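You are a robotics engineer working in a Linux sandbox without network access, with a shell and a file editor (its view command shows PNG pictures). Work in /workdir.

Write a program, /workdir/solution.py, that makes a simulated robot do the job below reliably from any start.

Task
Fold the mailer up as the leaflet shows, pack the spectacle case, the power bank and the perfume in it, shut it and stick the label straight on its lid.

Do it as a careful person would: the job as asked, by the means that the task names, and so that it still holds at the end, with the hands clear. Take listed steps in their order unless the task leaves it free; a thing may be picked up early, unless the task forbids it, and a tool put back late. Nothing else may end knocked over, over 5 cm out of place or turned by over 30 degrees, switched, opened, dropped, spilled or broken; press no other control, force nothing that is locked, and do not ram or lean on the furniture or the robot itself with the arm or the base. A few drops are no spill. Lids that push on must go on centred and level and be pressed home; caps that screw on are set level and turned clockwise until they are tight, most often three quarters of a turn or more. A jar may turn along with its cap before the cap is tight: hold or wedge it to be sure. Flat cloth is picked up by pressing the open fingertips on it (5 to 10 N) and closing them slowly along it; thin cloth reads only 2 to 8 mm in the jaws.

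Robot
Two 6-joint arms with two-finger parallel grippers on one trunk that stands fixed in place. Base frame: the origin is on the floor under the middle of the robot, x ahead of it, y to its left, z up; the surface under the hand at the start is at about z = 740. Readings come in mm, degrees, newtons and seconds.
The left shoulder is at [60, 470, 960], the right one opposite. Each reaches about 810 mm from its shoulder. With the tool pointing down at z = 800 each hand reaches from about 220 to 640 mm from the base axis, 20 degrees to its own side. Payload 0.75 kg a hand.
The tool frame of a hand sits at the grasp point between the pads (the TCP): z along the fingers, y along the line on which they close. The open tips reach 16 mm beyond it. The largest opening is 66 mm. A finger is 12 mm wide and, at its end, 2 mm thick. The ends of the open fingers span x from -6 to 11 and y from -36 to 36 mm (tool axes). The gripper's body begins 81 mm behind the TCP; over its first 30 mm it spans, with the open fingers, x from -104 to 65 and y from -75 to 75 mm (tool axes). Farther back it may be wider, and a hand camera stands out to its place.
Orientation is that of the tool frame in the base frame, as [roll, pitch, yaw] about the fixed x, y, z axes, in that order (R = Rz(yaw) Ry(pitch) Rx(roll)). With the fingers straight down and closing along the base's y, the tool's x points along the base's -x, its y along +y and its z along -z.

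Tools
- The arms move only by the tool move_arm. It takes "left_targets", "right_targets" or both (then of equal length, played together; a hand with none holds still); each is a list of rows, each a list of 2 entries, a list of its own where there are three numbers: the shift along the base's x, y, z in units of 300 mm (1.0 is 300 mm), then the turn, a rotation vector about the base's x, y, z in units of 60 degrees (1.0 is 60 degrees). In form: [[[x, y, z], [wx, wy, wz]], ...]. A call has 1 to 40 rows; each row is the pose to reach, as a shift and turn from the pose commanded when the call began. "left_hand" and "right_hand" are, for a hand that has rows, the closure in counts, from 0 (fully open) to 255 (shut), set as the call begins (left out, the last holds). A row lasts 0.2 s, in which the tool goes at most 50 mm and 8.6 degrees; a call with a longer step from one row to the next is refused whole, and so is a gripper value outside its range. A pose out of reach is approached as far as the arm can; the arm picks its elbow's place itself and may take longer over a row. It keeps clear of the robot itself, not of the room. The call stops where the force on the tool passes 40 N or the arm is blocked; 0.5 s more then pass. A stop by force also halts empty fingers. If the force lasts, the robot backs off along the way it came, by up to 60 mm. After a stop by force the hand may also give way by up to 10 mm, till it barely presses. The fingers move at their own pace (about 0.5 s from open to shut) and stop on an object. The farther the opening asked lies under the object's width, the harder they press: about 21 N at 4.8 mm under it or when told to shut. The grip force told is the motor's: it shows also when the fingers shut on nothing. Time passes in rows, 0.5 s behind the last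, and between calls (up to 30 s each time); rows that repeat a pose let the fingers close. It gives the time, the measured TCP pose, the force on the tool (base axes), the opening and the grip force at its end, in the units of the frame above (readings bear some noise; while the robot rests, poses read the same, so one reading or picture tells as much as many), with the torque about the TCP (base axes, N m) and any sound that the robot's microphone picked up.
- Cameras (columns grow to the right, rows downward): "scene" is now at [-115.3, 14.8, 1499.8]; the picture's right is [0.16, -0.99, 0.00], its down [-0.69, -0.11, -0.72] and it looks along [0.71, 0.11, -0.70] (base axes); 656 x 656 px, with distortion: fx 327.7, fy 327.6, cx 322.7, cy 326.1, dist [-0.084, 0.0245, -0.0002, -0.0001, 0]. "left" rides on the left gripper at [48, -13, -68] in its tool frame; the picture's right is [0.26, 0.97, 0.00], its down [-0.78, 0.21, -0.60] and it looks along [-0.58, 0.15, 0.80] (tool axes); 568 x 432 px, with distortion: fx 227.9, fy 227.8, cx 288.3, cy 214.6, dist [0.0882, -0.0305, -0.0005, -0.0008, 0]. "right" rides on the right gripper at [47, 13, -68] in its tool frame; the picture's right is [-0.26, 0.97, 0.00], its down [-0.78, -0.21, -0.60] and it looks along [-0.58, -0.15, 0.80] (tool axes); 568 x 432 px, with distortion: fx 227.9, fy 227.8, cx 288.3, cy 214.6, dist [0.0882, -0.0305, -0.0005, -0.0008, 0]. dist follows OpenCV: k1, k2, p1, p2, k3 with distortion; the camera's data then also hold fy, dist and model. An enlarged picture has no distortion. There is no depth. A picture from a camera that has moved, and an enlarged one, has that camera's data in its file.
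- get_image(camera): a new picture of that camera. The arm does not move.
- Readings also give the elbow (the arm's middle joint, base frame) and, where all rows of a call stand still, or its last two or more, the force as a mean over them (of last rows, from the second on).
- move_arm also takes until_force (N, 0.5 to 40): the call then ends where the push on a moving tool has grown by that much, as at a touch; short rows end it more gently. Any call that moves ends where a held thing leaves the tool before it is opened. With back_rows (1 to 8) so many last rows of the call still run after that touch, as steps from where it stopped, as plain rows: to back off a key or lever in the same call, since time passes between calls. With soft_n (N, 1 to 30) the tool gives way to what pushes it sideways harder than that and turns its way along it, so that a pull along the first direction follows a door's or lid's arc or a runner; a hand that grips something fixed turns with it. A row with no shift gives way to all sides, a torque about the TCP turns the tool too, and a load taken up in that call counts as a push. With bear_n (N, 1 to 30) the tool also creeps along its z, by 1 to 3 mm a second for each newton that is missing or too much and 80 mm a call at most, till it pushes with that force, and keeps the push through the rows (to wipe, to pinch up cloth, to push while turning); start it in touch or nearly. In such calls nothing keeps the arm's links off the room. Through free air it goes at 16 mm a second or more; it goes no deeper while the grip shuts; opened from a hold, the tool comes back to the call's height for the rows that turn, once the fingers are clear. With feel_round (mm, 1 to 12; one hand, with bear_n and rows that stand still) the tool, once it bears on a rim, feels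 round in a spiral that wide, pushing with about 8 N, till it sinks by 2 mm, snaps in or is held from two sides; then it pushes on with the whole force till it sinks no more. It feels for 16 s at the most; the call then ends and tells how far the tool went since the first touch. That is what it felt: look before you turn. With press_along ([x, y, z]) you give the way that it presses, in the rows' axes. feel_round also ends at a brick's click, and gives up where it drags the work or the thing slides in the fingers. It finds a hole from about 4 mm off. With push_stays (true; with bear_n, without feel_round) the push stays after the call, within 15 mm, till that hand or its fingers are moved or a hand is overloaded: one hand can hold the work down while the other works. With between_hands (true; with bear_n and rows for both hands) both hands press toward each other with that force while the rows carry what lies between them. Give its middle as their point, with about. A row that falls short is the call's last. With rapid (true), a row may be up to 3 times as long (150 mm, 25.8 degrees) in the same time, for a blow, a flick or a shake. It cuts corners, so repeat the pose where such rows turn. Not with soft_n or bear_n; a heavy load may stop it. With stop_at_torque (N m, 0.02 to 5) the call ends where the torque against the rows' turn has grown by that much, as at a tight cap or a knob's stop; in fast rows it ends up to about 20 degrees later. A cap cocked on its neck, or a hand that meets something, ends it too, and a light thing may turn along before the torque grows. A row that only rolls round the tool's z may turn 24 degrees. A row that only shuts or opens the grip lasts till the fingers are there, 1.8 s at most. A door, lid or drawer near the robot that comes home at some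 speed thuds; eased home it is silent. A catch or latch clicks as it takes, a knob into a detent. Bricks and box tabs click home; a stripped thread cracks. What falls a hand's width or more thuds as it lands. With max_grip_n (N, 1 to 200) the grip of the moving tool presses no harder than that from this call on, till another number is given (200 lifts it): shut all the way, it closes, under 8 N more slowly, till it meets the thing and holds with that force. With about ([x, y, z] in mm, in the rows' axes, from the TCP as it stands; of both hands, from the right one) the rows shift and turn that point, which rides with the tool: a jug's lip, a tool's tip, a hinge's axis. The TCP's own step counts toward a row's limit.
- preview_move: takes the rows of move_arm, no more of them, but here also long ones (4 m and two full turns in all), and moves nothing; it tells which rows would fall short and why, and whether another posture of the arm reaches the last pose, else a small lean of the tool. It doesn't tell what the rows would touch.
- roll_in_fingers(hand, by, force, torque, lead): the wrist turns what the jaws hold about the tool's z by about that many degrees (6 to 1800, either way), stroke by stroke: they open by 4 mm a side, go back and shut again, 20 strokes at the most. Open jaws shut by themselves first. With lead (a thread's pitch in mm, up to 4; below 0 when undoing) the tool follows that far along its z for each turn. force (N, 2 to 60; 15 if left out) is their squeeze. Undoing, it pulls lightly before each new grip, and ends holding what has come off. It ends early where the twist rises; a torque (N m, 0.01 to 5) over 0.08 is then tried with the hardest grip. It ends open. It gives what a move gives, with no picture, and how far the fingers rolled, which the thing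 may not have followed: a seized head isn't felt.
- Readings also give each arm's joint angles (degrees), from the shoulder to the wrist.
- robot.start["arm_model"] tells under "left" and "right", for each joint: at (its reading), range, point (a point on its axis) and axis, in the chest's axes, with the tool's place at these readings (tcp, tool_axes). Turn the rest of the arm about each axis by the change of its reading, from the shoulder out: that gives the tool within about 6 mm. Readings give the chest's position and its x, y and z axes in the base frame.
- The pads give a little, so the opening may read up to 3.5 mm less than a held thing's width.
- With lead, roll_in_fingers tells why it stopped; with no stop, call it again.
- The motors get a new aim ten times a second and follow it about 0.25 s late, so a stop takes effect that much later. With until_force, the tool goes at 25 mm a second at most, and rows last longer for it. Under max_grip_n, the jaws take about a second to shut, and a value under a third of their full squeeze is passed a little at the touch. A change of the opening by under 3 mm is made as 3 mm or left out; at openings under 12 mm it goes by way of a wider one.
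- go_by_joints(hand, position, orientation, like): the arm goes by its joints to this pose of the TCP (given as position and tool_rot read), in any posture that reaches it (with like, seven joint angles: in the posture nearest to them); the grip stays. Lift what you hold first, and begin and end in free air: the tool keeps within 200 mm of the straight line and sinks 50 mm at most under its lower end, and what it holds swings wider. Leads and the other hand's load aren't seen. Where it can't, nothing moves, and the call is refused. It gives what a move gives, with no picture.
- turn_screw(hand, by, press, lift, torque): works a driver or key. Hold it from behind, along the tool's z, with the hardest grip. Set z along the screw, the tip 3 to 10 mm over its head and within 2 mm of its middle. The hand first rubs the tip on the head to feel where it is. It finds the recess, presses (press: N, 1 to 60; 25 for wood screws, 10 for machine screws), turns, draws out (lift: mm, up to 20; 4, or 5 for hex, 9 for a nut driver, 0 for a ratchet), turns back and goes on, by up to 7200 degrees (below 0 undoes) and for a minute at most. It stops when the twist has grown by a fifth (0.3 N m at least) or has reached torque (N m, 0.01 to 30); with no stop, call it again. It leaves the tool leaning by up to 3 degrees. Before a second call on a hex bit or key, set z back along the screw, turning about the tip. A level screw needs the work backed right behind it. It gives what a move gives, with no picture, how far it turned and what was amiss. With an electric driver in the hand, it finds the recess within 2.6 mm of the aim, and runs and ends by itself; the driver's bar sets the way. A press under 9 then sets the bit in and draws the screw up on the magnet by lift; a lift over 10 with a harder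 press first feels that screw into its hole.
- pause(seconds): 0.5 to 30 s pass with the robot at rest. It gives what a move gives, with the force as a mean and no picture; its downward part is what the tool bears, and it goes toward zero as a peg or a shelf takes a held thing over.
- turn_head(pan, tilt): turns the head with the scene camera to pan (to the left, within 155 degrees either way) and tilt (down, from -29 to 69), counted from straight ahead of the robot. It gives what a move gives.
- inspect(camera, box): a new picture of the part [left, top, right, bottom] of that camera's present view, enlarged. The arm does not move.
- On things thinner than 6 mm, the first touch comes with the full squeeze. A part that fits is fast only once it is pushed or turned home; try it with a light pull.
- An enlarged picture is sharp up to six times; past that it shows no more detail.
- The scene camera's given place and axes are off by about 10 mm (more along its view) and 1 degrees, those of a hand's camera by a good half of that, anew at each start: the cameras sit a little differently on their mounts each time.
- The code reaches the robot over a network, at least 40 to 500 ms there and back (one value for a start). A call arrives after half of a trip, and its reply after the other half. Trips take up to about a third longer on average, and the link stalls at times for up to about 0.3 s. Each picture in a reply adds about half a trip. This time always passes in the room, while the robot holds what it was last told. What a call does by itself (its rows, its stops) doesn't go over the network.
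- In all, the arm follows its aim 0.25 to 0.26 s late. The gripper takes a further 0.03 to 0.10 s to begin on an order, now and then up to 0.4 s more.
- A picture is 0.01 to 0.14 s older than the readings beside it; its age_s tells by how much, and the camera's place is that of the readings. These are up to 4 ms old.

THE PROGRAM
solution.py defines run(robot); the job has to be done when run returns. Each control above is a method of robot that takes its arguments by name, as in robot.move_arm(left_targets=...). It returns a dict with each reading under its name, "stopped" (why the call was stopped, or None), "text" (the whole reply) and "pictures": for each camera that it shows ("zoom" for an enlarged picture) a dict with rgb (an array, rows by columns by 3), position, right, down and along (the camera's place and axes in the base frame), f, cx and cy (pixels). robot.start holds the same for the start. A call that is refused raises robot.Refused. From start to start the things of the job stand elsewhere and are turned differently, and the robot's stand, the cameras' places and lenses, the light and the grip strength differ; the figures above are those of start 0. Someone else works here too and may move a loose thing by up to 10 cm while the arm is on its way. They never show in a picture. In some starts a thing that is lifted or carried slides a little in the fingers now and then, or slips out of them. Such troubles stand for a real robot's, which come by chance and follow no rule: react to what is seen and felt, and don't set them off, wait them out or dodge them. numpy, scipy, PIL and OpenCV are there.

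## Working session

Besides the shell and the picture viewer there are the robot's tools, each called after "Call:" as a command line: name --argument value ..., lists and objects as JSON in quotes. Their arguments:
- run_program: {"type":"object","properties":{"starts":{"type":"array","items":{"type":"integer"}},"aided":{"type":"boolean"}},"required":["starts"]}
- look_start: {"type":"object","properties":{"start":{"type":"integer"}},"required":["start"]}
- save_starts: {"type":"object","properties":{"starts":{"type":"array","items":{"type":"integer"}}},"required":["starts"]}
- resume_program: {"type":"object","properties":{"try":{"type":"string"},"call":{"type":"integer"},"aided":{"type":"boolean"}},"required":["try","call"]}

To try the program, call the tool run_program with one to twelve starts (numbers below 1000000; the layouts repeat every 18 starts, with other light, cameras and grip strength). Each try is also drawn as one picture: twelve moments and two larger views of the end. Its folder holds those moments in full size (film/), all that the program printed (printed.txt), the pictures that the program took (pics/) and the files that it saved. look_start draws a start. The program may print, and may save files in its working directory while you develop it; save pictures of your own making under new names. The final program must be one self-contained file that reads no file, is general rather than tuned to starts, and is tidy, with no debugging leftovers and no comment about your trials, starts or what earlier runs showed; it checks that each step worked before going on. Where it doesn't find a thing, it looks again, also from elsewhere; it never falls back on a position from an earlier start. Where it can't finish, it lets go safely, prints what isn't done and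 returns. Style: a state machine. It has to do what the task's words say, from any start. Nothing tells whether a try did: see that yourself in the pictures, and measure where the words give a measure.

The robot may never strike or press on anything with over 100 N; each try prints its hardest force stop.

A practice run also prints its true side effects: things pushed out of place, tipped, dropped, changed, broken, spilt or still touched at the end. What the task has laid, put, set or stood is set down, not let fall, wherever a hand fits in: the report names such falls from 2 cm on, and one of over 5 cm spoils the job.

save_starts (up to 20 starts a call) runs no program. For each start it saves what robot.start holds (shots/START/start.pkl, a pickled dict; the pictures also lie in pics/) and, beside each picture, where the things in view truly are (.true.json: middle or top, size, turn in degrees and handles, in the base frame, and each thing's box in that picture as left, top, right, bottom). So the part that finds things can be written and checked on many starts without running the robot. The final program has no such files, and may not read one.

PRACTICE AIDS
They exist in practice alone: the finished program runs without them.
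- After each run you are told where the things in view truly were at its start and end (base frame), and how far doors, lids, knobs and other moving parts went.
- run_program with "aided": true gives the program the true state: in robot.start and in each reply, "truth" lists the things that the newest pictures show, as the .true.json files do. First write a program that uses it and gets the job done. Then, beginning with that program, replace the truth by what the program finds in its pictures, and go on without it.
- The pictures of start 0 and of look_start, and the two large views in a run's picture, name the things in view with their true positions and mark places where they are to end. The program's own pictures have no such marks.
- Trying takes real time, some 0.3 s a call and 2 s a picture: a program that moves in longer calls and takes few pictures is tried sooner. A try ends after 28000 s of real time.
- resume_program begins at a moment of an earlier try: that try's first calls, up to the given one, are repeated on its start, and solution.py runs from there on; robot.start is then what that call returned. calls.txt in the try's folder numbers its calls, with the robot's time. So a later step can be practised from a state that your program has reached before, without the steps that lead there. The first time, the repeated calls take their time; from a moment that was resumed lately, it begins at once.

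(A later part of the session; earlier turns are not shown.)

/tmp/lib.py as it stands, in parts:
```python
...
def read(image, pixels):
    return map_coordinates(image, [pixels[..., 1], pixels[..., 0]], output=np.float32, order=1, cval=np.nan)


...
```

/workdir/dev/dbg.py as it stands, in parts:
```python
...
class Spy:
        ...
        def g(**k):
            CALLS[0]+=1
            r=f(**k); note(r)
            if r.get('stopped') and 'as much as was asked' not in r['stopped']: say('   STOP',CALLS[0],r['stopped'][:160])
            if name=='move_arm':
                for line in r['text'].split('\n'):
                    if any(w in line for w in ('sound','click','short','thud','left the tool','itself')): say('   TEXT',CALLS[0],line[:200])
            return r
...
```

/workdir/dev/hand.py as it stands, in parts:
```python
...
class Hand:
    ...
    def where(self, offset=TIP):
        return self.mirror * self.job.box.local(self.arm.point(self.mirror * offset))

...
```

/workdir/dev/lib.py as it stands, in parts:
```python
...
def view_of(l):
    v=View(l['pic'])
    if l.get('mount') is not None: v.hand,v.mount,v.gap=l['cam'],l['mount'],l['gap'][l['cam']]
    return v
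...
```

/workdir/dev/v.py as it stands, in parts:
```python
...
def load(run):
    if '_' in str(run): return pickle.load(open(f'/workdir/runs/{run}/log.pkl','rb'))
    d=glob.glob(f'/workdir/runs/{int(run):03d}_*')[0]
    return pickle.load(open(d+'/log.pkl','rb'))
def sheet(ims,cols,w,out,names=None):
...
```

```bash
cd /workdir/dev; cat dbg.py dev_st.py lib.py mk.sh; for e in e25 e28 e29 e30 e33; do echo "#### $e"; cat $e.py; done; cat d3.py dry.py
```

```text
# ---- development only
import pickle, base64, zlib, time
np.set_printoptions(precision=1,suppress=True,linewidth=200)
_out=open('out.txt','w'); LOG=[]; TRUTH={}; CALLS=[0]; NOW=[0]; JOB=[None]; RESUME=None
def say(*a): print(*[round(float(x),1) if isinstance(x,(float,np.floating)) else x for x in a],file=_out,flush=True)
def note(r):
    NOW[0]=r.get('t',NOW[0])
    for x in (r.get('truth') or []): TRUTH[x['name']]=dict(x,t=NOW[0])
class Spy:
    def __init__(s,robot): s._r=robot; s.start=robot.start; s.Refused=robot.Refused
    def __getattr__(s,name):
        f=getattr(s._r,name)
        def g(**k):
            CALLS[0]+=1
            r=f(**k); note(r)
            if r.get('stopped') and 'as much as was asked' not in r['stopped']: say('   STOP',CALLS[0],r['stopped'][:160])
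            if name=='move_arm':
                for line in r['text'].split('\n'):
                    if any(w in line for w in ('sound','click','short','thud','left the tool','itself')): say('   TEXT',CALLS[0],line[:200])
            return r
        return g
_look=Rig.look
def _logged(rig,camera,at=None,half=None,name=None):
    v=_look(rig,camera,at,half); j=JOB[0]
    LOG.append(dict(name=name or getattr(j,'state',''),cam=camera,call=CALLS[0],pic=dict(rgb=v.rgb,f=v.focal[0],fy=v.focal[1],cx=v.centre[0],cy=v.centre[1],dist=v.dist,position=v.pose[0],right=v.pose[1][:,0],down=v.pose[1][:,1],along=v.pose[1][:,2]),
       told=v.told,mount=getattr(v,'mount',None),truth=dict(TRUTH),now=NOW[0],q={h:a.q for h,a in rig.arms.items()},pose={h:a.pose() for h,a in rig.arms.items()},gap={h:a.gap for h,a in rig.arms.items()},errors={h:a.errors.copy() for h,a in rig.arms.items()},
       box=None if j is None or j.box is None else (*j.box.origin[:2],j.box.angle)))
    return v
Rig.look=_logged
def snap(name,X=0,Y=0,Z=40,half=190):
    j=JOB[0]; return j.rig.look('scene',j.box.at(X,Y,Z),half,name=str(name))
def save(): pickle.dump(LOG,open('log.pkl','wb'))
def angles(only=None):
    ab=lambda n:''.join(w[0] for w in n.split()[1:])+('' if n!='mailer lid' else 'id')
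    return ' '.join(f"{ab(n)}={t['now']:.0f}{'' if t['t']==NOW[0] else '?'}" for n,t in sorted(TRUTH.items()) if 'now' in t and (ab(n) in only.split() if only else abs(t['now'])>0.6))
def true_mailer():
    m=TRUTH['mailer']; return vec(m['centre'][0],m['centre'][1],m['yaw']+90)
def plain(x):
    if isinstance(x,View): return ('View',dict(x.__dict__,rgb=np.zeros(x.rgb.shape,np.uint8),light=None,brown=None,smooth=None))
    if type(x).__module__==Place.__module__ and hasattr(x,'__dict__'): return (type(x).__name__,{k:plain(v) for k,v in x.__dict__.items() if k not in('robot','reply')})
    if isinstance(x,dict): return {k:plain(v) for k,v in x.items()}
    if isinstance(x,list): return [plain(v) for v in x]
    return x
def unplain(x):
    if isinstance(x,tuple) and len(x)==2 and isinstance(x[0],str) and isinstance(x[1],dict):
        o=object.__new__(globals()[x[0]]); o.__dict__.update({k:unplain(v) for k,v in x[1].items()}); return o
    if isinstance(x,dict): return {k:unplain(v) for k,v in x.items()}
    if isinstance(x,list): return [unplain(v) for v in x]
    return x
def checkpoint(name):
    j=JOB[0]; j.rig.take(j.robot.pause(seconds=0.5))
    d=plain({k:v for k,v in j.__dict__.items() if k not in('robot','arms','left','right','hands')})
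    open(f'ck_{name}.txt','w').write(f"{CALLS[0]} "+base64.b64encode(zlib.compress(pickle.dumps((d,TRUTH)))).decode()); say('## checkpoint',name,CALLS[0],NOW[0])
def restore(j):
    if not RESUME: return False
    n,b=RESUME.split(); CALLS[0]=int(n); d,T=pickle.loads(zlib.decompress(base64.b64decode(b))); TRUTH.update(T); d=unplain(d)
    rig=d.pop('rig')
    for h in HANDS: j.arms[h].__dict__.update(rig.arms[h].__dict__)
    j.rig.__dict__.update({k:v for k,v in rig.__dict__.items() if k!='arms'}); j.__dict__.update(d)
    return True
def guarded(f):
    def run(robot):
        note(robot.start); t=time.time()
        try: f(Spy(robot))
        except Trouble as e: say('TROUBLE',e)
        except Exception:
            import traceback; say(traceback.format_exc()); print('EXC',traceback.format_exc()[-300:])
        save(); say('real',round(time.time()-t),'robot',NOW[0],'calls',CALLS[0])
    return run
def st(tag,h,off=TIP,names=None,at=(20,0,50,230)):
    j=JOB[0]; snap(tag,*at); say(tag,h.name[0],h.where(off),'F',h.mirror*(j.box.R.T@h.arm.force),'g',h.arm.gap,angles(names),true_mailer(),'t',TRUTH['mailer']['tilt'])
def cam(tag,h,off=TIP,box=(150,60,450,290),names=None):
    j=JOB[0]; r=j.robot.inspect(camera=h.name,box=list(box)); LOG.append(dict(name=str(tag),pic=r['pictures']['zoom']))
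def true_place():
    T=TRUTH; m=T['mailer']; c=np.array(m['centre'][:2]); a=m['yaw']+90; d=[]
    for n,(X,Y) in {'mailer left outer wall':(0,98),'mailer right outer wall':(0,-98),'mailer front wall':(-59,0),'mailer back wall':(59,0)}.items():
        if n in T and T[n]['t']==m['t']: p=np.array(T[n]['pivot'][:2])-c; d.append(wrap(np.degrees(np.arctan2(p[1],p[0])-np.arctan2(Y,X))-a))
    return vec(*c,a+np.clip(np.mean(d),-.5,.5) if d else a)
def truth_box(j):
    snap('truth',20,0,40,260); t=true_place()
    if not hasattr(j,'bias'): j.bias=vec(*j.box.origin[:2],j.box.angle)-t
    j.box=Place(*(t+j.bias)); say('box',t+j.bias,angles())
def now(name,default=0): return TRUTH['mailer '+name]['now']
SKIP=set()
def _mark(j,tag,h,off=TIP,**k):
    if tag not in SKIP or k: st(tag,h,off)
    for n,t in TRUTH.items():
        ab=''.join(w[0] for w in n.split()[1:])+('' if n!='mailer lid' else 'id')
        if ab in k and t['t']==NOW[0] and abs(t['now']-k[ab])>28: raise Trouble(f'{n} is {t["now"]}')
Folder.mark=_mark
exec(''.join(open('/workdir/dev/'+f).read() for f in ['core.py','see.py','model.py','hand.py','job0.py','fold.py']+open('/workdir/dev/more.txt').read().split()))
import pickle,glob,sys,time
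from v import load,sheet
np.set_printoptions(precision=1,suppress=True,linewidth=200)
def say(*a): print(*a)
def view_of(l):
    v=View(l['pic'])
    if l.get('mount') is not None: v.hand,v.mount,v.gap=l['cam'],l['mount'],l['gap'][l['cam']]
    return v
def draw(v,*sets,im=None):
    im=v.rgb.copy() if im is None else im
    for P,c in zip(sets,((255,0,0),(0,255,0),(0,128,255),(255,255,0))):
        for u in np.asarray(P).reshape(-1,2):
            if np.isfinite(u).all() and np.abs(u).max()<5000: cv2.circle(im,(int(u[0]*16),int(u[1]*16)),12,c,-1,cv2.LINE_AA,4)
    return im
#!/bin/bash
# mk.sh files... ; CK="RUN name" embeds a checkpoint
cd /workdir/dev; cat "$@" > ../solution.py
if [ -n "$CK" ]; then set -- $CK; f=$(ls -d /workdir/runs/$1_${3:-*}/ck_$2.txt | head -1); echo "RESUME='$(cat $f)'" >> ../solution.py; echo "resume $(basename $(dirname $f)) call $(cut -d' ' -f1 $f)"; fi
python3 -m py_compile ../solution.py
#### e25
SKIP={'led','down','over','curled','pinched'}
def dry(*a,**k):
    if 'state' in globals(): state(*a,**k)
@guarded
def run(robot):
    j=JOB[0]=Folder(robot); rig=j.rig; L,R=j.hands
    if not restore(j):
        j.stage=0
        if 'state' not in globals(): j.survey(); j.calibrate()
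    def ck(n): j.stage+=1; checkpoint(n)
    if j.stage==0: truth_box(j); j.drag(Place(315,0,20)); truth_box(j); j.lift_lid(); dry(lid=14); j.raise_back_wall(); dry(back=47); j.clear(); truth_box(j); ck('a')
    if j.stage==1: j.drag(Place(414,10,-2)); truth_box(j); j.raise_front_wall(); dry(front=82); j.clear(); truth_box(j); ck('b')
    if j.stage==2:
        j.take_front_wall(L)
        j.fold_front_ear(R); j.fold_back_ear(R,now('back wall',47))
        j.take_front_wall(R); j.leave_front_wall(L)
        j.fold_front_ear(L); j.fold_back_ear(L,now('back wall',47)); ck('c')
    if j.stage==3:
        j.carry(R,j.wall_grip(),Place(390,-5,-16)); truth_box(j)
        hinge=Crease((59,45,0),(-1,0,0),0); p,Rw=j.wall_grip()
        j.raise_side(L,lambda:R.go((hinge.carry(16,p),hinge.turn(16)@Rw),step=12),lambda:(R.go((p,Rw),step=10),R.go((p,Rw),push=-14*UP)),8)
        dry('left',outer=47,top=51)
        j.leave_front_wall(R); truth_box(j); ck('d')
    if j.stage==4: w=now('back wall',45); j.take_back_ear(R,w); j.draw_back_wall(R,w,68); dry(back=70,lid=5); ck('e')
    if j.stage==5:
        j.roll_side(L,lambda:(j.draw_back_wall(R,68,86),dry(back=88))); ck('f')
        L.go(j.roll_grip(),grip=40,rest=3); j.mark('opened',L)
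#### e28
def dry(*a,**k):
    if 'state' in globals(): state(*a,**k)
@guarded
def run(robot):
    j=JOB[0]=Folder(robot); rig=j.rig; L,R=j.hands
    if restore(j): j.stage=max(j.stage,6); rig.clicks=0
    else:
        j.stage=6; L.travel(j.roll_grip(),grip=SHUT); R.travel(j.ear_grip(86),offset=PAD,grip=SHUT); print('=====')
    def ck(n): j.stage+=1; checkpoint(n)
    if j.stage==6:
        truth_box(j); j.latch(L); L.go(j.roll_grip(),push=-8*UP); j.leave_back_ear(R); j.mark('left',L)
        j.carry(L,j.roll_grip(),Place(390,125,16),10); truth_box(j); ck('g')
    if j.stage==7:
        hinge=Crease((0,99.4,0),(0,-1,0),0); p,Rw=j.roll_grip()
        j.raise_side(R,lambda:L.go((hinge.carry(7,vec(*p)),j.roll_grip(14)[1]),step=12),lambda:(L.go((p,Rw),step=10,turn=4),L.go((p,Rw),push=-14*UP)),19)
        dry('right',outer=47,top=31,inner=15); truth_box(j); ck('h')
    if j.stage==8:
        j.carry(L,j.roll_grip(),Place(390,75,16)); truth_box(j)
        j.roll_side(R,lambda:dry('right',outer=90,top=90,inner=90)); j.latch(R); ck('i')
#### e29
@guarded
def run(robot):
    j=JOB[0]=Packer(robot); rig=j.rig; L,R=j.hands
    W=[0]
    if not restore(j):
        j.seek_good=lambda g:(Place(*ITEMS[g.name]),g.size); rig.look=lambda *a:None; globals()['fit_block']=lambda v,p,*a:(p,1); j.arms['left'].__class__.gap=property(lambda s:W[0],lambda s,v:None)

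    for g in GOODS:
        W[0]=g.size[1]; j.put_good(g,j.take_good(g)); j.park('left')
        if 'state' not in globals(): snap('put',0,0,60,150); t=TRUTH[g.name]; say(g.name,Place(*true_mailer()).local(vec(*t['centre'])),t['yaw'],t['tilt'],true_mailer(),angles('lid tf'))
    checkpoint('k')
#### e30
def dry(*a,**k):
    if 'state' in globals(): state(*a,**k)
@guarded
def run(robot):
    j=JOB[0]=Shutter(robot); rig=j.rig; L,R=j.hands; restore(j); j.stage=getattr(j,'stage2',0); SKIP.clear()
    def ck(n): j.stage+=1; j.stage2=j.stage; checkpoint(n)
    if j.stage==0: j.fold_wing(L,R,4); dry('left',wing=90); j.clear(R); j.fold_wing(R,L,now('lid',4)); dry('right',wing=90); j.clear(); truth_box(j); ck('l')
    if j.stage==1: j.hold_roll(R); j.crease_tuck(L,now('lid',4)); dry(tuck=44); ck('m')
    if j.stage==2: j.steer_tuck(L,now('lid',4),44); R.let_go(130); dry(lid=90,tuck=90); j.clear(); snap('shut',0,0,60,150); say(angles()); ck('n')
#### e33
def lab_mark(j,tag,h,off=None,**k):
    a=h.arm; j.rig.look('scene',a.point()*[1,1,0]+vec(0,40*(a.point()[1]>-150),820),100,name=tag); t=TRUTH['label']; f=TRUTH.get('label feeder',t)
    say(tag,'tip',a.point(),'F',a.force,'g',a.gap,'lab',vec(*t['centre']),t['yaw'],t['tilt'],t['foot_top_z'],'feeder',f['centre'],f['yaw'],f['tilt'],true_mailer())
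@guarded
def run(robot):
    j=JOB[0]=Labeller(robot); rig=j.rig; L,R=j.hands; Labeller.mark=lab_mark
    if not restore(j): j.survey(); j.calibrate(); truth_box(j); checkpoint('cal'); j.box=Place(380,15,0); box=False
    else: box=True; j.park('left','right'); truth_box(j)
    grip=j.peel_label()
    droops=j.aim_label(grip)
    if box: j.lay_label(grip,droops); j.press_label(); j.park('left'); snap('end',0,0,60,130); say(TRUTH['label'],angles())
import sys
exec(''.join(open(f).read() for f in ['core.py','see.py','model.py','hand.py','job0.py','fold.py']+open('more.txt').read().split()+['dry.py']))
NAMES=dict(bw='back',fw='front',fe='front_ear',be='back_ear',ow='outer',wt='top',iw='inner',lid='lid',lw='wing',tf='tuck')
def mark(s,tag,h,off=None,**k):
    if tag.startswith('steer'): a,b=eval(tag[5:]); state(lid=a,tuck=b)
    if VERBOSE: print('--',tag)
    for n,v in k.items():
        if n in NAMES: state(**{NAMES[n]:v})
        else: state(dict(l='left',r='right')[n[0]],**{NAMES[n[1:]]:v})
RESUME=None; JOB=[None]; SKIP=set(); guarded=lambda f:f; restore=truth_box=checkpoint=angles=snap=st=cam=true_mailer=lambda *a,**k:None
now=lambda n,default=0:default
X0=eval(sys.argv[2])
import re
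src=re.sub(r'(\w+)\(robot\); rig',r'dry_job(\1,*X0); rig',open(sys.argv[1]).read())
exec(sys.argv[3] if len(sys.argv)>3 and '(' in sys.argv[3] else ''); VERBOSE=sys.argv[-1]=='v'
exec(src); Folder.mark=mark; run(None); print('rows',DRY[0].robot.rows,'calls',DRY[0].robot.calls)
# dry-run checker: exec after the solution's code
import sys
np.set_printoptions(precision=0,suppress=True,linewidth=200)
def say(*a): print(*a)
def hand_boxes(g):
    B=[]
    for s in (1,-1):
        for z0 in (16,10,2,-8,-20,-34,-50):
            z1={16:10,10:2,2:-8,-8:-20,-20:-34,-34:-50,-50:-70}[z0]; d=min(66,16-(z0+z1)/2)
            y=sorted([s*(g/2+d*0.12),s*(g/2+2+d*0.39)]); B.append(('finger' if z0<10 else 'tip',(-5-d*0.39,y[0],z1),(5+d*0.39,y[1],z0)))
    return B+[('rail',(-35,-78,-105),(35,78,-70)),('block',(-104,-25,-135),(-35,25,-85)),('cam',(35,-25,-85),(65,25,-60)),('wrist',(-38,-38,-215),(38,38,-105))]
def cloud(pose,g,skip=('tip',)):
    P=[]
    for n,lo,hi in hand_boxes(g):
        if n in skip: continue
        k=2 if n=='finger' else 4
        P.append(np.stack(np.meshgrid(*[np.linspace(a,b,k) for a,b in zip(lo,hi)]),-1).reshape(-1,3))
    return pose[0]+np.vstack(P)@pose[1].T
def dist(P,pose,g,skip=()):
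    L=(P-pose[0])@pose[1]; best=(1e9,'')
    for n,lo,hi in hand_boxes(g):
        if n in skip: continue
        d=np.maximum(np.array(lo)-L,L-np.array(hi)); d=np.linalg.norm(np.maximum(d,0),axis=1)+np.minimum(d.max(1),0)
        if d.min()<best[0]: best=(d.min(),n)
    return best
def panel_points(name):
    poly=np.array(PANELS[name][3],np.float32); lo,hi=poly.min(0),poly.max(0)
    G=np.stack(np.meshgrid(*[np.linspace(a,b,int((b-a)/6)+2) for a,b in zip(lo,hi)]),-1).reshape(-1,2)
    G=np.array([p for p in G if cv2.pointPolygonTest(poly,(float(p[0]),float(p[1])),True)>=-0.1]+list(poly))
    return np.c_[G,np.full(len(G),1.4)]
PP={n:panel_points(n) for n in PANELS}
STATE={'left':{},'right':{}}; DRY=[None]; FRAMES=[]
def state(side=None,**k):
    for h in ([side] if side else HANDS): STATE[h].update({n.replace('_',' '):v for n,v in k.items()})
class DryRobot:
    start=None
    def move_arm(s,**k): s.rows+=len(k.get('left_targets') or k.get('right_targets')); s.calls+=1; return dict(stopped=None,text='')
    def pause(s,**k): return dict(stopped=None,text='')
    rows=0; calls=0
def dry_take(rig,reply):
    return reply
Rig.take=dry_take
_move=Rig.move; _rows=Rig.rows_for
def dry_rows(rig,paths,*a):
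    rows=_rows(rig,paths,*a); rig.last_rows=rows; return rows
Rig.rows_for=dry_rows
def dry_move(rig,paths,**k):
    _move(rig,paths,**k); j=DRY[0]; rows=rig.last_rows
    for h in HANDS: rig.arms[h].q=rig.arms[h].aim_q; rig.arms[h].gap=rig.arms[h].opening; rig.arms[h].force=np.zeros(3)
    f=sys._getframe(1)
    while f.f_code.co_name in('go','shift','grip','both','travel','rise','settle'): f=f.f_back
    for h in paths:
        g=rig.arms[h].opening; Q=np.array([r[h].q for r in rows]); o=OTHER[h]; out={}
        def rec(n,v,w=''):
            if v<out.get(n,(1e9,))[0]: out[n]=(v,w)
        for r in rows[::2]+rows[-1:]:
            P=cloud(r[h].aim,g); Bd=cloud(r[h].aim,g,('tip','finger'))
            rec('table',Bd[:,2].min()-740); rec('platform',np.maximum(P[:,0]-185,P[:,2]-836).min())
            rec('other',dist(P,r[o].aim if o in r else rig.arms[o].aim,rig.arms[o].opening)[0])
            rec('far',640-P[:,0].max())
            rec('feeder',np.maximum(P[:,1]+215,P[:,2]-820).min())
            rec('items',np.maximum(250-P[:,1],P[:,2]-768).min())
            for side in HANDS:
                for n in PANELS:
                    if n in('base','top'): continue
                    W=j.box.at(folded(n,STATE[side],PP[n])*MIRROR[side])
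                    if W[:,2].max()<746 or np.linalg.norm(W-r[h].aim[0],axis=1).min()>200: continue
                    d,w=dist(W,r[h].aim,g,('tip',)); rec(side[0]+'.'+n,d+(6 if w=='finger' else 0),w)
        warn=' '.join(f"{n}{'/'+w if w else ''}={v-(6 if w=='finger' else 0):.0f}" for n,(v,w) in out.items() if v<(20 if n=='other' else FINGER_OK if w=='finger' else 5))
        room=min((Q-JOINT_RANGE[:,0]).min(),(JOINT_RANGE[:,1]-Q).min())
        if room<12: warn+=f' ROOM={room:.0f}'
        if np.abs(Q[:,4]).min()<13: warn+=f' Q5={np.abs(Q[:,4]).min():.0f}'
        if Q[-1,4]<0: warn+=' FLIPPED'
        if Q[:,2].min()<28: warn+=f' STRETCH={Q[:,2].min():.0f}'
        key=(h,tuple(re.sub(r'=.*','',w) for w in warn.split())); same=LAST.get(h)==key; LAST[h]=key
        if (warn and not same) or (VERBOSE and h==list(paths)[0]): print(f"{f.f_code.co_name}:{f.f_lineno} {h[0]} n={len(rows)}",j.box.local(rig.arms[h].point()),Q[-1],warn)
Rig.move=dry_move
VERBOSE=False; LAST={}; FINGER_OK=0
def dry_job(cls,x,y,a=0):
    j=DRY[0]=cls(DryRobot()); j.box=Place(x,y,a)
    for h,arm in j.arms.items():
        arm.aim=(vec(270,440*SIDE[h],1040),DOWN); arm.q=arm.aim_q=arm.readings_for(*arm.aim); arm.commanded=arm.aim; arm.sag*=0
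    return j
```

```bash
cd /workdir/dev; cat label.py; cat v.py o.sh f.sh; ls ../runs | tail -40
```

```text
# ---------------------------------------------------------------- the label

FEEDER_TOP = TABLE + 75.3
LID_TOP = RIM + CARD / 2
STRIP = 100 / 3                 # the label bends across its length, at about each third
LABEL_EDGES = edges_of([[(-33, 0), (-33, 50), (33, 50), (33, 0)]], 0, 3)
LABEL_SPOT = vec(0, -15, LID_TOP)
RAILING = -680                  # how far to the right a hand may go


def paper_steps(view, point):
    """A search for the steps from white paper near a point, with its print wiped out, to anything less blue."""
    size = int(3 * view.focal[0] / np.linalg.norm(point - view.pose[0])) * 2 + 1
    blue, free = np.sqrt(cv2.morphologyEx(view.smooth[..., 2], cv2.MORPH_CLOSE, np.ones((size, size), np.uint8)) / 255), open_view(view)

    def seek(_, u, n, reach):
        found, height = steps_across(blue, u, n, reach, free)
        return found, height > 0.025

    return seek


def find_label(view):
    """How well a label on its dark feeder agrees with the picture at best (up to 1), and its rough place there."""
    step, half = 3.0, 54
    grid = level_grid((20, -760), (880, 60), FEEDER_TOP, step)
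    light = np.clip(view.sample(balanced(view).mean(-1), grid), 0.45, 0.75)
    pale = np.where(view.sample(open_view(view).astype(np.float32), grid) > 0.5, (light - 0.6) / 0.15, 0).astype(np.float32)
    best = 0.0, None
    for angle in range(-180, 180, 4):
        x, y, _ = np.moveaxis(level_grid((-half * step,) * 2, (half * step + 1,) * 2, 0, step) @ Rz(angle), -1, 0)
        label, top = (np.abs(x) < 33) & (np.abs(y) < 50), (np.abs(x - 57) < 51) & (np.abs(y) < 59)
        round_it = (np.abs(x - 90) < 50) & (np.abs(y) < 85) & ~top
        parts = ((label, 0.35), (top & (x > 34), -0.3), (top & ~label & (x < 34), -0.15), (round_it, 0.2))
        score = cv2.matchTemplate(pale, sum(part * weight / part.sum() for part, weight in parts).astype(np.float32), cv2.TM_CCORR)
        row, column = np.unravel_index(np.argmax(score), score.shape)
        if score[row, column] > best[0]:
            best = score[row, column], Place(*grid[row + half, column + half, :2], angle, FEEDER_TOP)
    return best


class LabelGrip:
    """A pinch of one end of the label. The fingers lie in that end's plane, slanted from the label's short way."""

    def __init__(self, end, slant, side):
        self.end, self.hinge = end, Crease((-22, end * STRIP / 2, 0), (0, end, 0), 0)
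        self.tip = self.hinge.point(0, 21.5)
        self.R = axes(Rz(-end * slant)[:, 0], UP * side)

    def pose(self, place, bend, by=(0, 0, 0)):
        """The hand's pose for a label that lies at a place with the pinched end bent up, shifted in the label's axes."""
        return pose_at(place.at(self.hinge.carry(bend, self.tip) + by), place.R @ self.hinge.turn(bend) @ self.R)

    def hanging(self, pose, values):
        """The label's edges in a hand at this pose, by its slip (x, y, turn), its twist and the droop of its free thirds."""
        edges = LABEL_EDGES
        for y, droop in ((-STRIP / 2, 3 + values[5]), (STRIP / 2, 10 + values[4])):
            hinge = Crease((0, self.end * y, 0), (0, -self.end, 0), 0)
            edges = np.where(self.end * LABEL_EDGES[:1, :, 1:2] < y, hinge.carry(-droop, edges), edges)
        local = Place(*values[:3], 0).at((edges - self.tip) @ Ry(values[3]).T)
        return pose[0] + (TIP + local @ self.R) @ pose[1].T

    def slipped(self, values):
        """Takes note of how the label has slipped between the fingers."""
        back = Rz(-values[2])
        self.tip, self.R = self.tip - back @ vec(values[0], values[1], 0), back @ self.R


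class Labeller(Shutter):
    """Peels the label off its feeder with the right hand and sticks it on the lid."""

    def seek_label(self):
        view = self.rig.look("scene", vec(400, -350, FEEDER_TOP), 270)
        score, place = find_label(view)
        say('   label', round(score, 2), place.origin, place.angle)
        if score < 0.65:
            raise Trouble("the label is not in sight")
        return fit_place(view, place, LABEL_EDGES, (8, 5, 3), paper_steps(view, place.origin))[0]

    def label_goal(self, grip):
        return Place(*self.box.at(LABEL_SPOT)[:2], self.box.angle + 90 * (1 + grip.end), TABLE + LID_TOP)

    def plan_peel(self, place):
        """The best pinch of the label, and the angle to which it bends the label's end."""
        arm, best = self.arms["right"], (-np.inf, None)
        for end, slant, side, bend in product((-1, 1), (90, 70, 110, 50), (1, -1), (15, 22, 30, 40, 50)):
            grip = LabelGrip(end, slant, side)
            p, R = grip.pose(place, bend)
            low = p - R[:, 2] * 15 - UP * 10 * np.sin(np.radians(bend)), R
            poses = [low, (p, R), (p + UP * 100, R)] + [grip.pose(self.label_goal(grip), 30, by) for by in (0 * UP, vec(0, end * 60, 100))]
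            room = min(arm.room(*pose) for pose in poses)
            score = min(room, 22) - 0.4 * bend - 0.1 * abs(slant - 90) - 20 * (end > 0) + (R[:, 0] @ place.R[:, 0] > 0)
            if room > 5 and min(map(off_platform, poses)) > 5 and (low[0] + HAND_CORNERS @ R.T)[:, 1].min() > RAILING:
                best = max(best, (score, (grip, bend)), key=lambda pair: pair[0])
        if best[1] is None:
            raise Trouble("no pinch reaches the label")
        return best[1]

    def peel_label(self):
        """Closes in on the label by the hand's camera, pinches one end and peels it off toward the other."""
        rig, place = self.rig, self.seek_label()
        grip, bend = self.plan_peel(place)
        say('   plan', grip.end, bend, grip.R[:, 2], grip.R[:, 1], self.arms['right'].readings_for(*grip.pose(place, bend)))
        p, R = grip.pose(place, bend)
        above = p - R[:, 2] * 25 + UP * 55 + R[:, 0] * (20 if R[:, 0] @ place.R[:, 0] > 0 else -25)
        rig.go("right", *self.over("right", (above, R), FEEDER_TOP + 110), (above, R), grip=OPEN)
        before = place
        view = rig.look("right")
        place, share = fit_place(view, place, LABEL_EDGES, (16, 10, 5, 3), paper_steps(view, place.origin), vec(20, 20, 8, 5))
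        say('   fit', round(share, 2), place.origin - before.origin, place.angle - before.angle)
        if share < 0.4:
            raise Trouble("the label is not where it was")
        normal, gap = grip.hinge.turn(bend) @ UP, 16 + 0.45 * bend

        def under(angle, opening, below=0.0, back=0.0):
            """The pose in which the lower finger carries the label's edge at this angle."""
            edge = grip.hinge.point(angle, STRIP) - grip.hinge.point(bend, STRIP)
            return grip.pose(place, bend, edge + normal * (opening / 2 - below) - grip.hinge.turn(bend) @ grip.R[:, 2] * back)

        start = under(0, gap, 6, 28)
        rig.go("right", (start[0] + UP * 45, start[1]), start, grip=gap)
        rig.settle("right")
        rig.go("right", under(0, gap, 6), step=8)
        rig.settle("right")
        self.mark('round', self.right)
        rig.go("right", *[under(angle, gap) for angle in arc(0, bend, 10)], step=5)
        self.mark('bent', self.right)
        rig.go("right", under(bend, 12), grip=12)
        rig.go("right", under(bend, -3), grip=SHUT, rest=3)
        self.mark('pinched', self.right)
        for inward, up in ((1, 6), (4, 14), (7, 22), (10, 32)):
            rig.go("right", grip.pose(place, bend, (0, -grip.end * inward, up)), step=4)
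            self.mark('peel', self.right)
            if np.linalg.norm(self.right.arm.force) > 17:
                raise Trouble("the label does not come off")
        rig.shift("right", UP * 80, step=20)
        self.mark('peeled', self.right)
        return grip

    def over(self, hand, pose, height):
        """Poses on the way by the joints to above a pose, all at this height or higher."""
        return [(vec(*p[:2], max(p[2], height)), R) for p, R in self.rig.by_joints(hand, (vec(*pose[0][:2], max(pose[0][2], height)), pose[1]))]

    def aim_label(self, grip):
        """Holds the label over its place and measures how it sits in the fingers."""
        rig, goal = self.rig, self.label_goal(grip)
        for _ in range(3):
            pose = grip.pose(goal, 30, (0, -grip.end * 15, 68))
            rig.go("right", *self.over("right", pose, self.right.arm.aim[0][2]), pose, step=25, rest=3)
            view, held = rig.look("scene", goal.at(0, 0, 40), 130), self.right.arm.pose()
            values, _, agree = fit_outline(view, lambda v: view.project(grip.hanging(held, v)), vec(1, 1, 1.5, 2, 2, 1),
                                           (24, 14, 8, 4, 3), paper_steps(view, held[0]))
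            say('   hang', values, round(agree.mean(), 2))
            if agree.mean() < 0.4:
                raise Trouble("the label is not in the hand")
            grip.slipped(values)
            if abs(values[2]) < 1.5:
                return 10 + values[4], 3 + values[5]
        raise Trouble("the label does not hold still in the fingers")

    def lay_label(self, grip, droops):
        """Sets the label's far end on the lid and lays the rest down; the left hand holds it while the right lets go."""
        rig, goal = self.rig, self.label_goal(grip)
        slopes = np.radians(30 + np.cumsum(droops))

        def laid(share, up=0.0):
            return grip.pose(goal, 30, (0, -grip.end * STRIP * (1 - np.cos(share * slopes)).sum(), STRIP * np.sin(share * slopes).sum() + up))

        rig.go("right", laid(1, 8), step=10)
        rig.settle("right")
        self.mark('hover', self.right)
        for share in (1, 0.7, 0.4, 0.2, 0.04):
            rig.go("right", laid(share), step=5)
            self.mark(f'lay{share}', self.right)
        R = leaning(-90, 25, 180)
        for y in (18, -10):
            self.left.hold(0, y, R, z=LID_TOP + 1, force=8)
            self.mark('held', self.left)
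            if y > 0:
                self.left.let_go(LID_TOP + 30)
        p, S = grip.pose(goal, 30, grip.hinge.turn(30) @ UP * 4)
        rig.go("right", (p, S), grip=14, rest=2)
        self.mark('open', self.right)
        for out in (6, 14, 40):
            rig.go("right", (p + goal.way(0, grip.end * out, 0), S), step=5)
            self.mark('out', self.right)
        rig.go("right", (p + goal.way(0, grip.end * 60, 100), S))
        self.left.let_go(LID_TOP + 30)
        self.park("right")
        self.mark('laid', self.left)

    def press_label(self):
        """Dabs the label on, from the end that sticks already to the other."""
        R = leaning(-90, 25, 180)
        for y, x in product((40, 20, 0, -20, -40), (0, -24, 24)):
            point = LABEL_SPOT + vec(x, y, 0)
            self.left.go((point + UP * 12, R), (point + UP * 4, R), (point, R), (point, R), (point, R), (point + UP * 8, R),
                         push=np.outer((0, 0, -2, -9, -9, 0), UP), step=12)
        self.left.let_go(LID_TOP + 90)
        self.mark('pressed', self.left)
import sys,pickle,glob,numpy as np,cv2
from PIL import Image
sys.path.insert(0,'/workdir/dev')
def load(run):
    if '_' in str(run): return pickle.load(open(f'/workdir/runs/{run}/log.pkl','rb'))
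    d=glob.glob(f'/workdir/runs/{int(run):03d}_*')[0]
    return pickle.load(open(d+'/log.pkl','rb'))
def sheet(ims,cols,w,out,names=None):
    T=[]
    for i,im in enumerate(ims):
        im=cv2.resize(np.ascontiguousarray(im),(w,int(im.shape[0]*w/im.shape[1])),interpolation=cv2.INTER_AREA)
        if names: cv2.putText(im,str(names[i]),(3,14),cv2.FONT_HERSHEY_SIMPLEX,0.5,(255,255,0),1,cv2.LINE_AA)
        T.append(im)
    rows=[]
    for i in range(0,len(T),cols):
        r=T[i:i+cols]; h=max(t.shape[0] for t in r)
        r=[np.pad(t,((0,h-t.shape[0]),(0,0),(0,0))) for t in r]+[np.zeros((h,w,3),np.uint8)]*(cols-len(r))
        rows.append(np.hstack(r))
    Image.fromarray(np.vstack(rows)).save(out)
if __name__=='__main__':
    L=load(sys.argv[1]); cols=int(sys.argv[2]); w=int(sys.argv[3])
    idx=eval(sys.argv[4]) if len(sys.argv)>4 else range(len(L))
    sheet([L[i]['pic']['rgb'] for i in idx],cols,w,'/workdir/pics/v.png',[f"{i} {L[i]['name']}" for i in idx])
    print(len(L))
#!/bin/bash
# show out.txt of newest run(s)
n=$(ls /workdir/runs | tail -1 | cut -c1-3); for d in /workdir/runs/${1:-$n}_*; do echo "# $d"; cat $d/out.txt; done
#!/bin/bash
sed 's/[a-z]*=-\?[0-9]*? //g; s/\(liw\|low\|lwt\|riw\|row\|rwt\|lfe\|rfe\|lbe\|rbe\)=[0-9]* //g'
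040_start7
040_start8
041_start5
041_start7
041_start8
042_start5
043_start5
044_start5
045_start5
046_start5
047_start5
048_start5
049_start5
050_start5
051_start5
052_start5
053_start5
054_start5
055_start5
056_start5
057_start5
058_start5
059_start5
060_start5
061_start5
062_start5
063_start5
064_start5
065_start5
066_start5
067_start1
067_start16
067_start9
068_start11
068_start3
068_start7
069_start11
069_start3
069_start7
070_start5
```

```bash
cd /workdir/dev; python3 - <<'E'
exec(open('lib.py').read())
for r in ['041_start5','047_start5','051_start5','057_start5','063_start5']:
    L=load(r)
    print(r,[(i,l['name']) for i,l in enumerate(L)])
E
```

```text
041_start5 [(0, ''), (1, ''), (2, ''), (3, ''), (4, ''), (5, ''), (6, ''), (7, ''), (8, ''), (9, ''), (10, ''), (11, ''), (12, ''), (13, ''), (14, ''), (15, ''), (16, ''), (17, ''), (18, ''), (19, 'truth'), (20, 'truth'), (21, 'pried'), (22, 'lid'), (23, 'under'), (24, 'swept'), (25, 'back'), (26, 'truth'), (27, 'truth'), (28, 'pried'), (29, 'under'), (30, 'swept'), (31, 'released'), (32, 'truth'), (33, 'squeezed'), (34, 'ear'), (35, 'under'), (36, 'over'), (37, 'ear'), (38, 'squeezed'), (39, 'ear'), (40, 'under'), (41, 'over'), (42, 'ear'), (43, 'truth'), (44, 'under'), (45, 'curled'), (46, 'side'), (47, 'truth'), (48, 'pinched'), (49, 'upright')]
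047_start5 [(0, 'truth'), (1, 'pried'), (2, 'under'), (3, 'swept'), (4, 'pressed'), (5, 'pressed'), (6, 'pressed'), (7, 'pressed'), (8, 'pressed'), (9, 'released'), (10, 'truth'), (11, 'squeezed'), (12, 'ear'), (13, 'under'), (14, 'ear'), (15, 'squeezed'), (16, 'ear'), (17, 'under'), (18, 'ear'), (19, 'truth'), (20, 'under'), (21, 'side'), (22, 'truth'), (23, 'drawn'), (24, 'r112'), (25, 'drawn'), (26, 'r60'), (27, 'r60'), (28, 'roll'), (29, 'roll'), (30, 'roll'), (31, 'roll'), (32, 'squeezed'), (33, 'opened')]
051_start5 [(0, 'truth'), (1, 'lean8'), (2, 'lean0'), (3, 'lean-9'), (4, 'lean11'), (5, 'lean0'), (6, 'lean-12'), (7, 'left'), (8, 'truth'), (9, 'under'), (10, 'down'), (11, 'curled'), (12, 'side'), (13, 'truth'), (14, 'truth'), (15, 'r112'), (16, 'r60'), (17, 'r60'), (18, 'roll'), (19, 'roll'), (20, 'roll'), (21, 'roll'), (22, 'squeezed'), (23, 'lean8'), (24, 'lean0'), (25, 'lean-9')]
057_start5 [(0, 'held'), (1, 'behind'), (2, 'led'), (3, 'led'), (4, 'led'), (5, 'led'), (6, 'squeezed'), (7, 'wing'), (8, 'held'), (9, 'behind'), (10, 'led'), (11, 'led'), (12, 'led'), (13, 'led'), (14, 'squeezed'), (15, 'wing'), (16, 'truth'), (17, 'held'), (18, 'pinched'), (19, 'tucking'), (20, 'tucking'), (21, 'tucking'), (22, 'tucking'), (23, 'tucking'), (24, 'tucking'), (25, 'free'), (26, 'left'), (27, 'down'), (28, 'down'), (29, 'down'), (30, 'down'), (31, 'shut'), (32, 'shut')]
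063_start5 [(0, 'above'), (1, 'steer(20, 51)'), (2, 'steer(42, 59)'), (3, 'steer(46, 80)'), (4, 'steer(46, 92)'), (5, 'steer(46, 105)'), (6, 'steer(46, 118)'), (7, 'steer(59, 117)'), (8, 'steer(63, 115)'), (9, 'steer(68, 111)'), (10, 'turned'), (11, 'down'), (12, 'down'), (13, 'down'), (14, 'down'), (15, 'down'), (16, 'shut'), (17, 'shut')]
```

```bash
cd /workdir/dev; python3 - <<'E'
exec(open('lib.py').read())
S=[('041_start5',[20,22,26,27,28]),('047_start5',[10,19,22]),('051_start5',[8,13,25]),('057_start5',[16])]
ims=[];names=[]
for r,idx in S:
    L=load(r)
    for i in idx: ims.append(L[i]['pic']['rgb']); names.append(f"{r[:3]}.{i} {L[i]['name']}")
print(ims[0].shape)
sheet(ims,4,480,'/workdir/pics/v.png',names)
E
```

```text
(656, 656, 3)
```

View /workdir/pics/v.png

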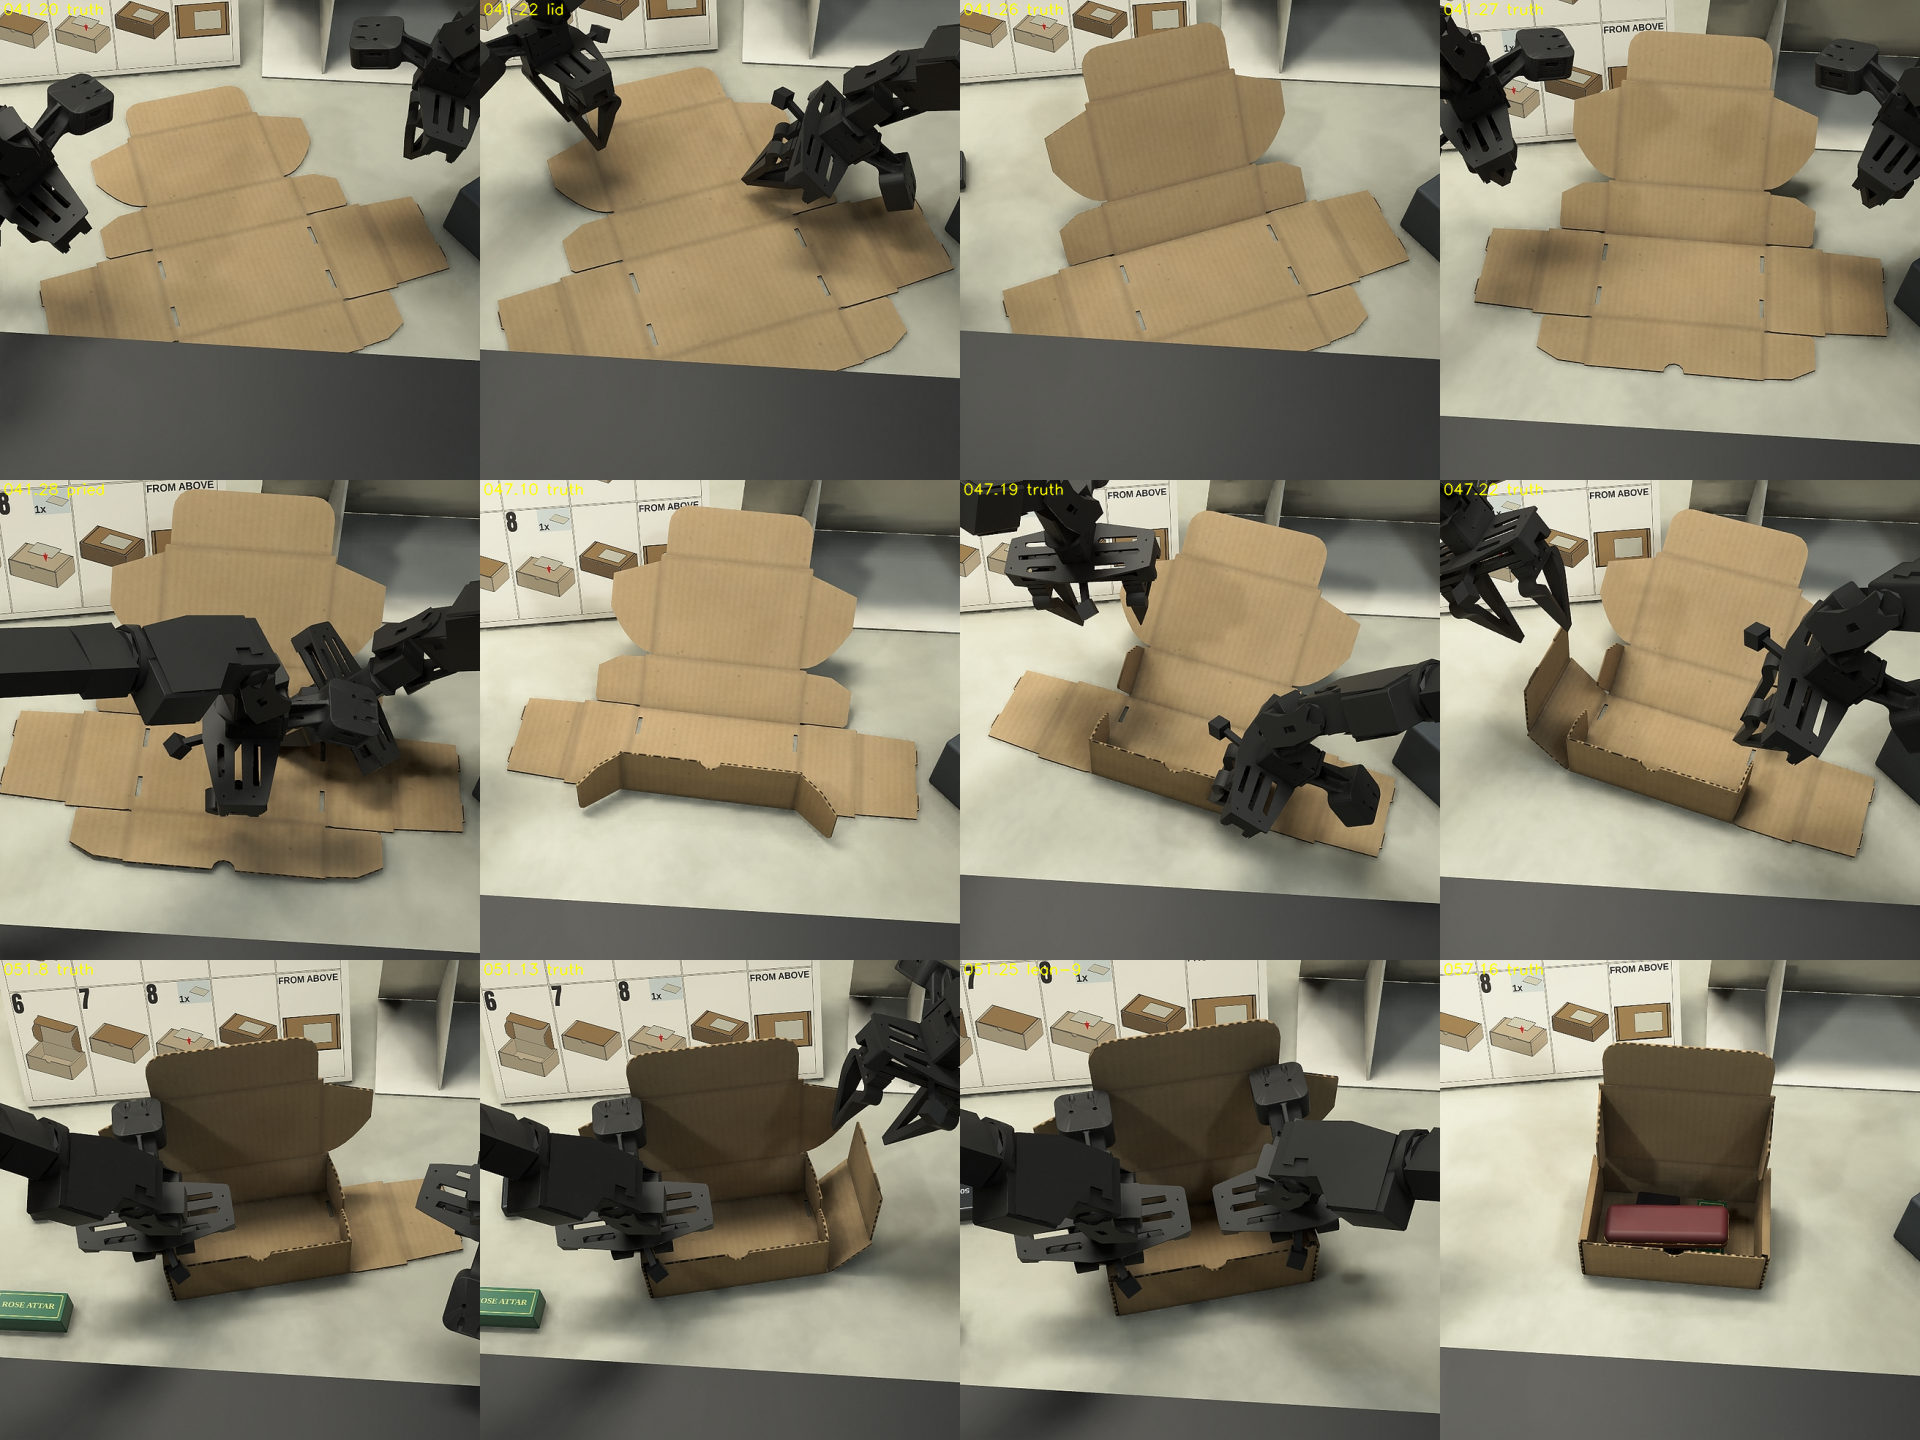

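```bash
cd /workdir/dev; python3 - <<'E'
exec(open('lib.py').read())
S=[('047_start5',[19]),('057_start5',[16]),('041_start8',[32])]
ims=[];b=[];g=[]
for r,idx in S:
    L=load(r)
    for i in idx:
        v=view_of(L[i]); ims.append(v.rgb)
        pale=v.smooth[::4,::4].reshape(-1,3); light=pale.min(1); lo,hi=np.percentile(light,(80,95)); P=np.median(pale[(light>=lo)&(light<=hi)],0); print(P)
        s=v.smooth/P; brown=(s[...,0]-s[...,2])/(s[...,0]+s[...,2]+0.12)
        known=(s.mean(-1)>0.45)|(brown>0.1)
        im=np.clip(brown*700+40,0,255).astype(np.uint8); im=np.dstack([im,im,np.where(known,im,160).astype(np.uint8)]); b.append(im)
        red=s[...,0]; top=cv2.morphologyEx(red,cv2.MORPH_CLOSE,np.ones((7,7),np.uint8)); gr=(top-red)/(top+0.1)
        g.append(np.dstack([np.clip(cv2.GaussianBlur(gr,(0,0),1.2)*900,0,255).astype(np.uint8)]*3))
sheet(ims+b+g,3,656,'/workdir/pics/v.png')
E
```

```text
[207.6 207.  183.8]
[226.5 224.6 201.9]Traceback (most recent call last):
  File "<stdin>", line 7, in <module>
IndexError: list index out of range
```

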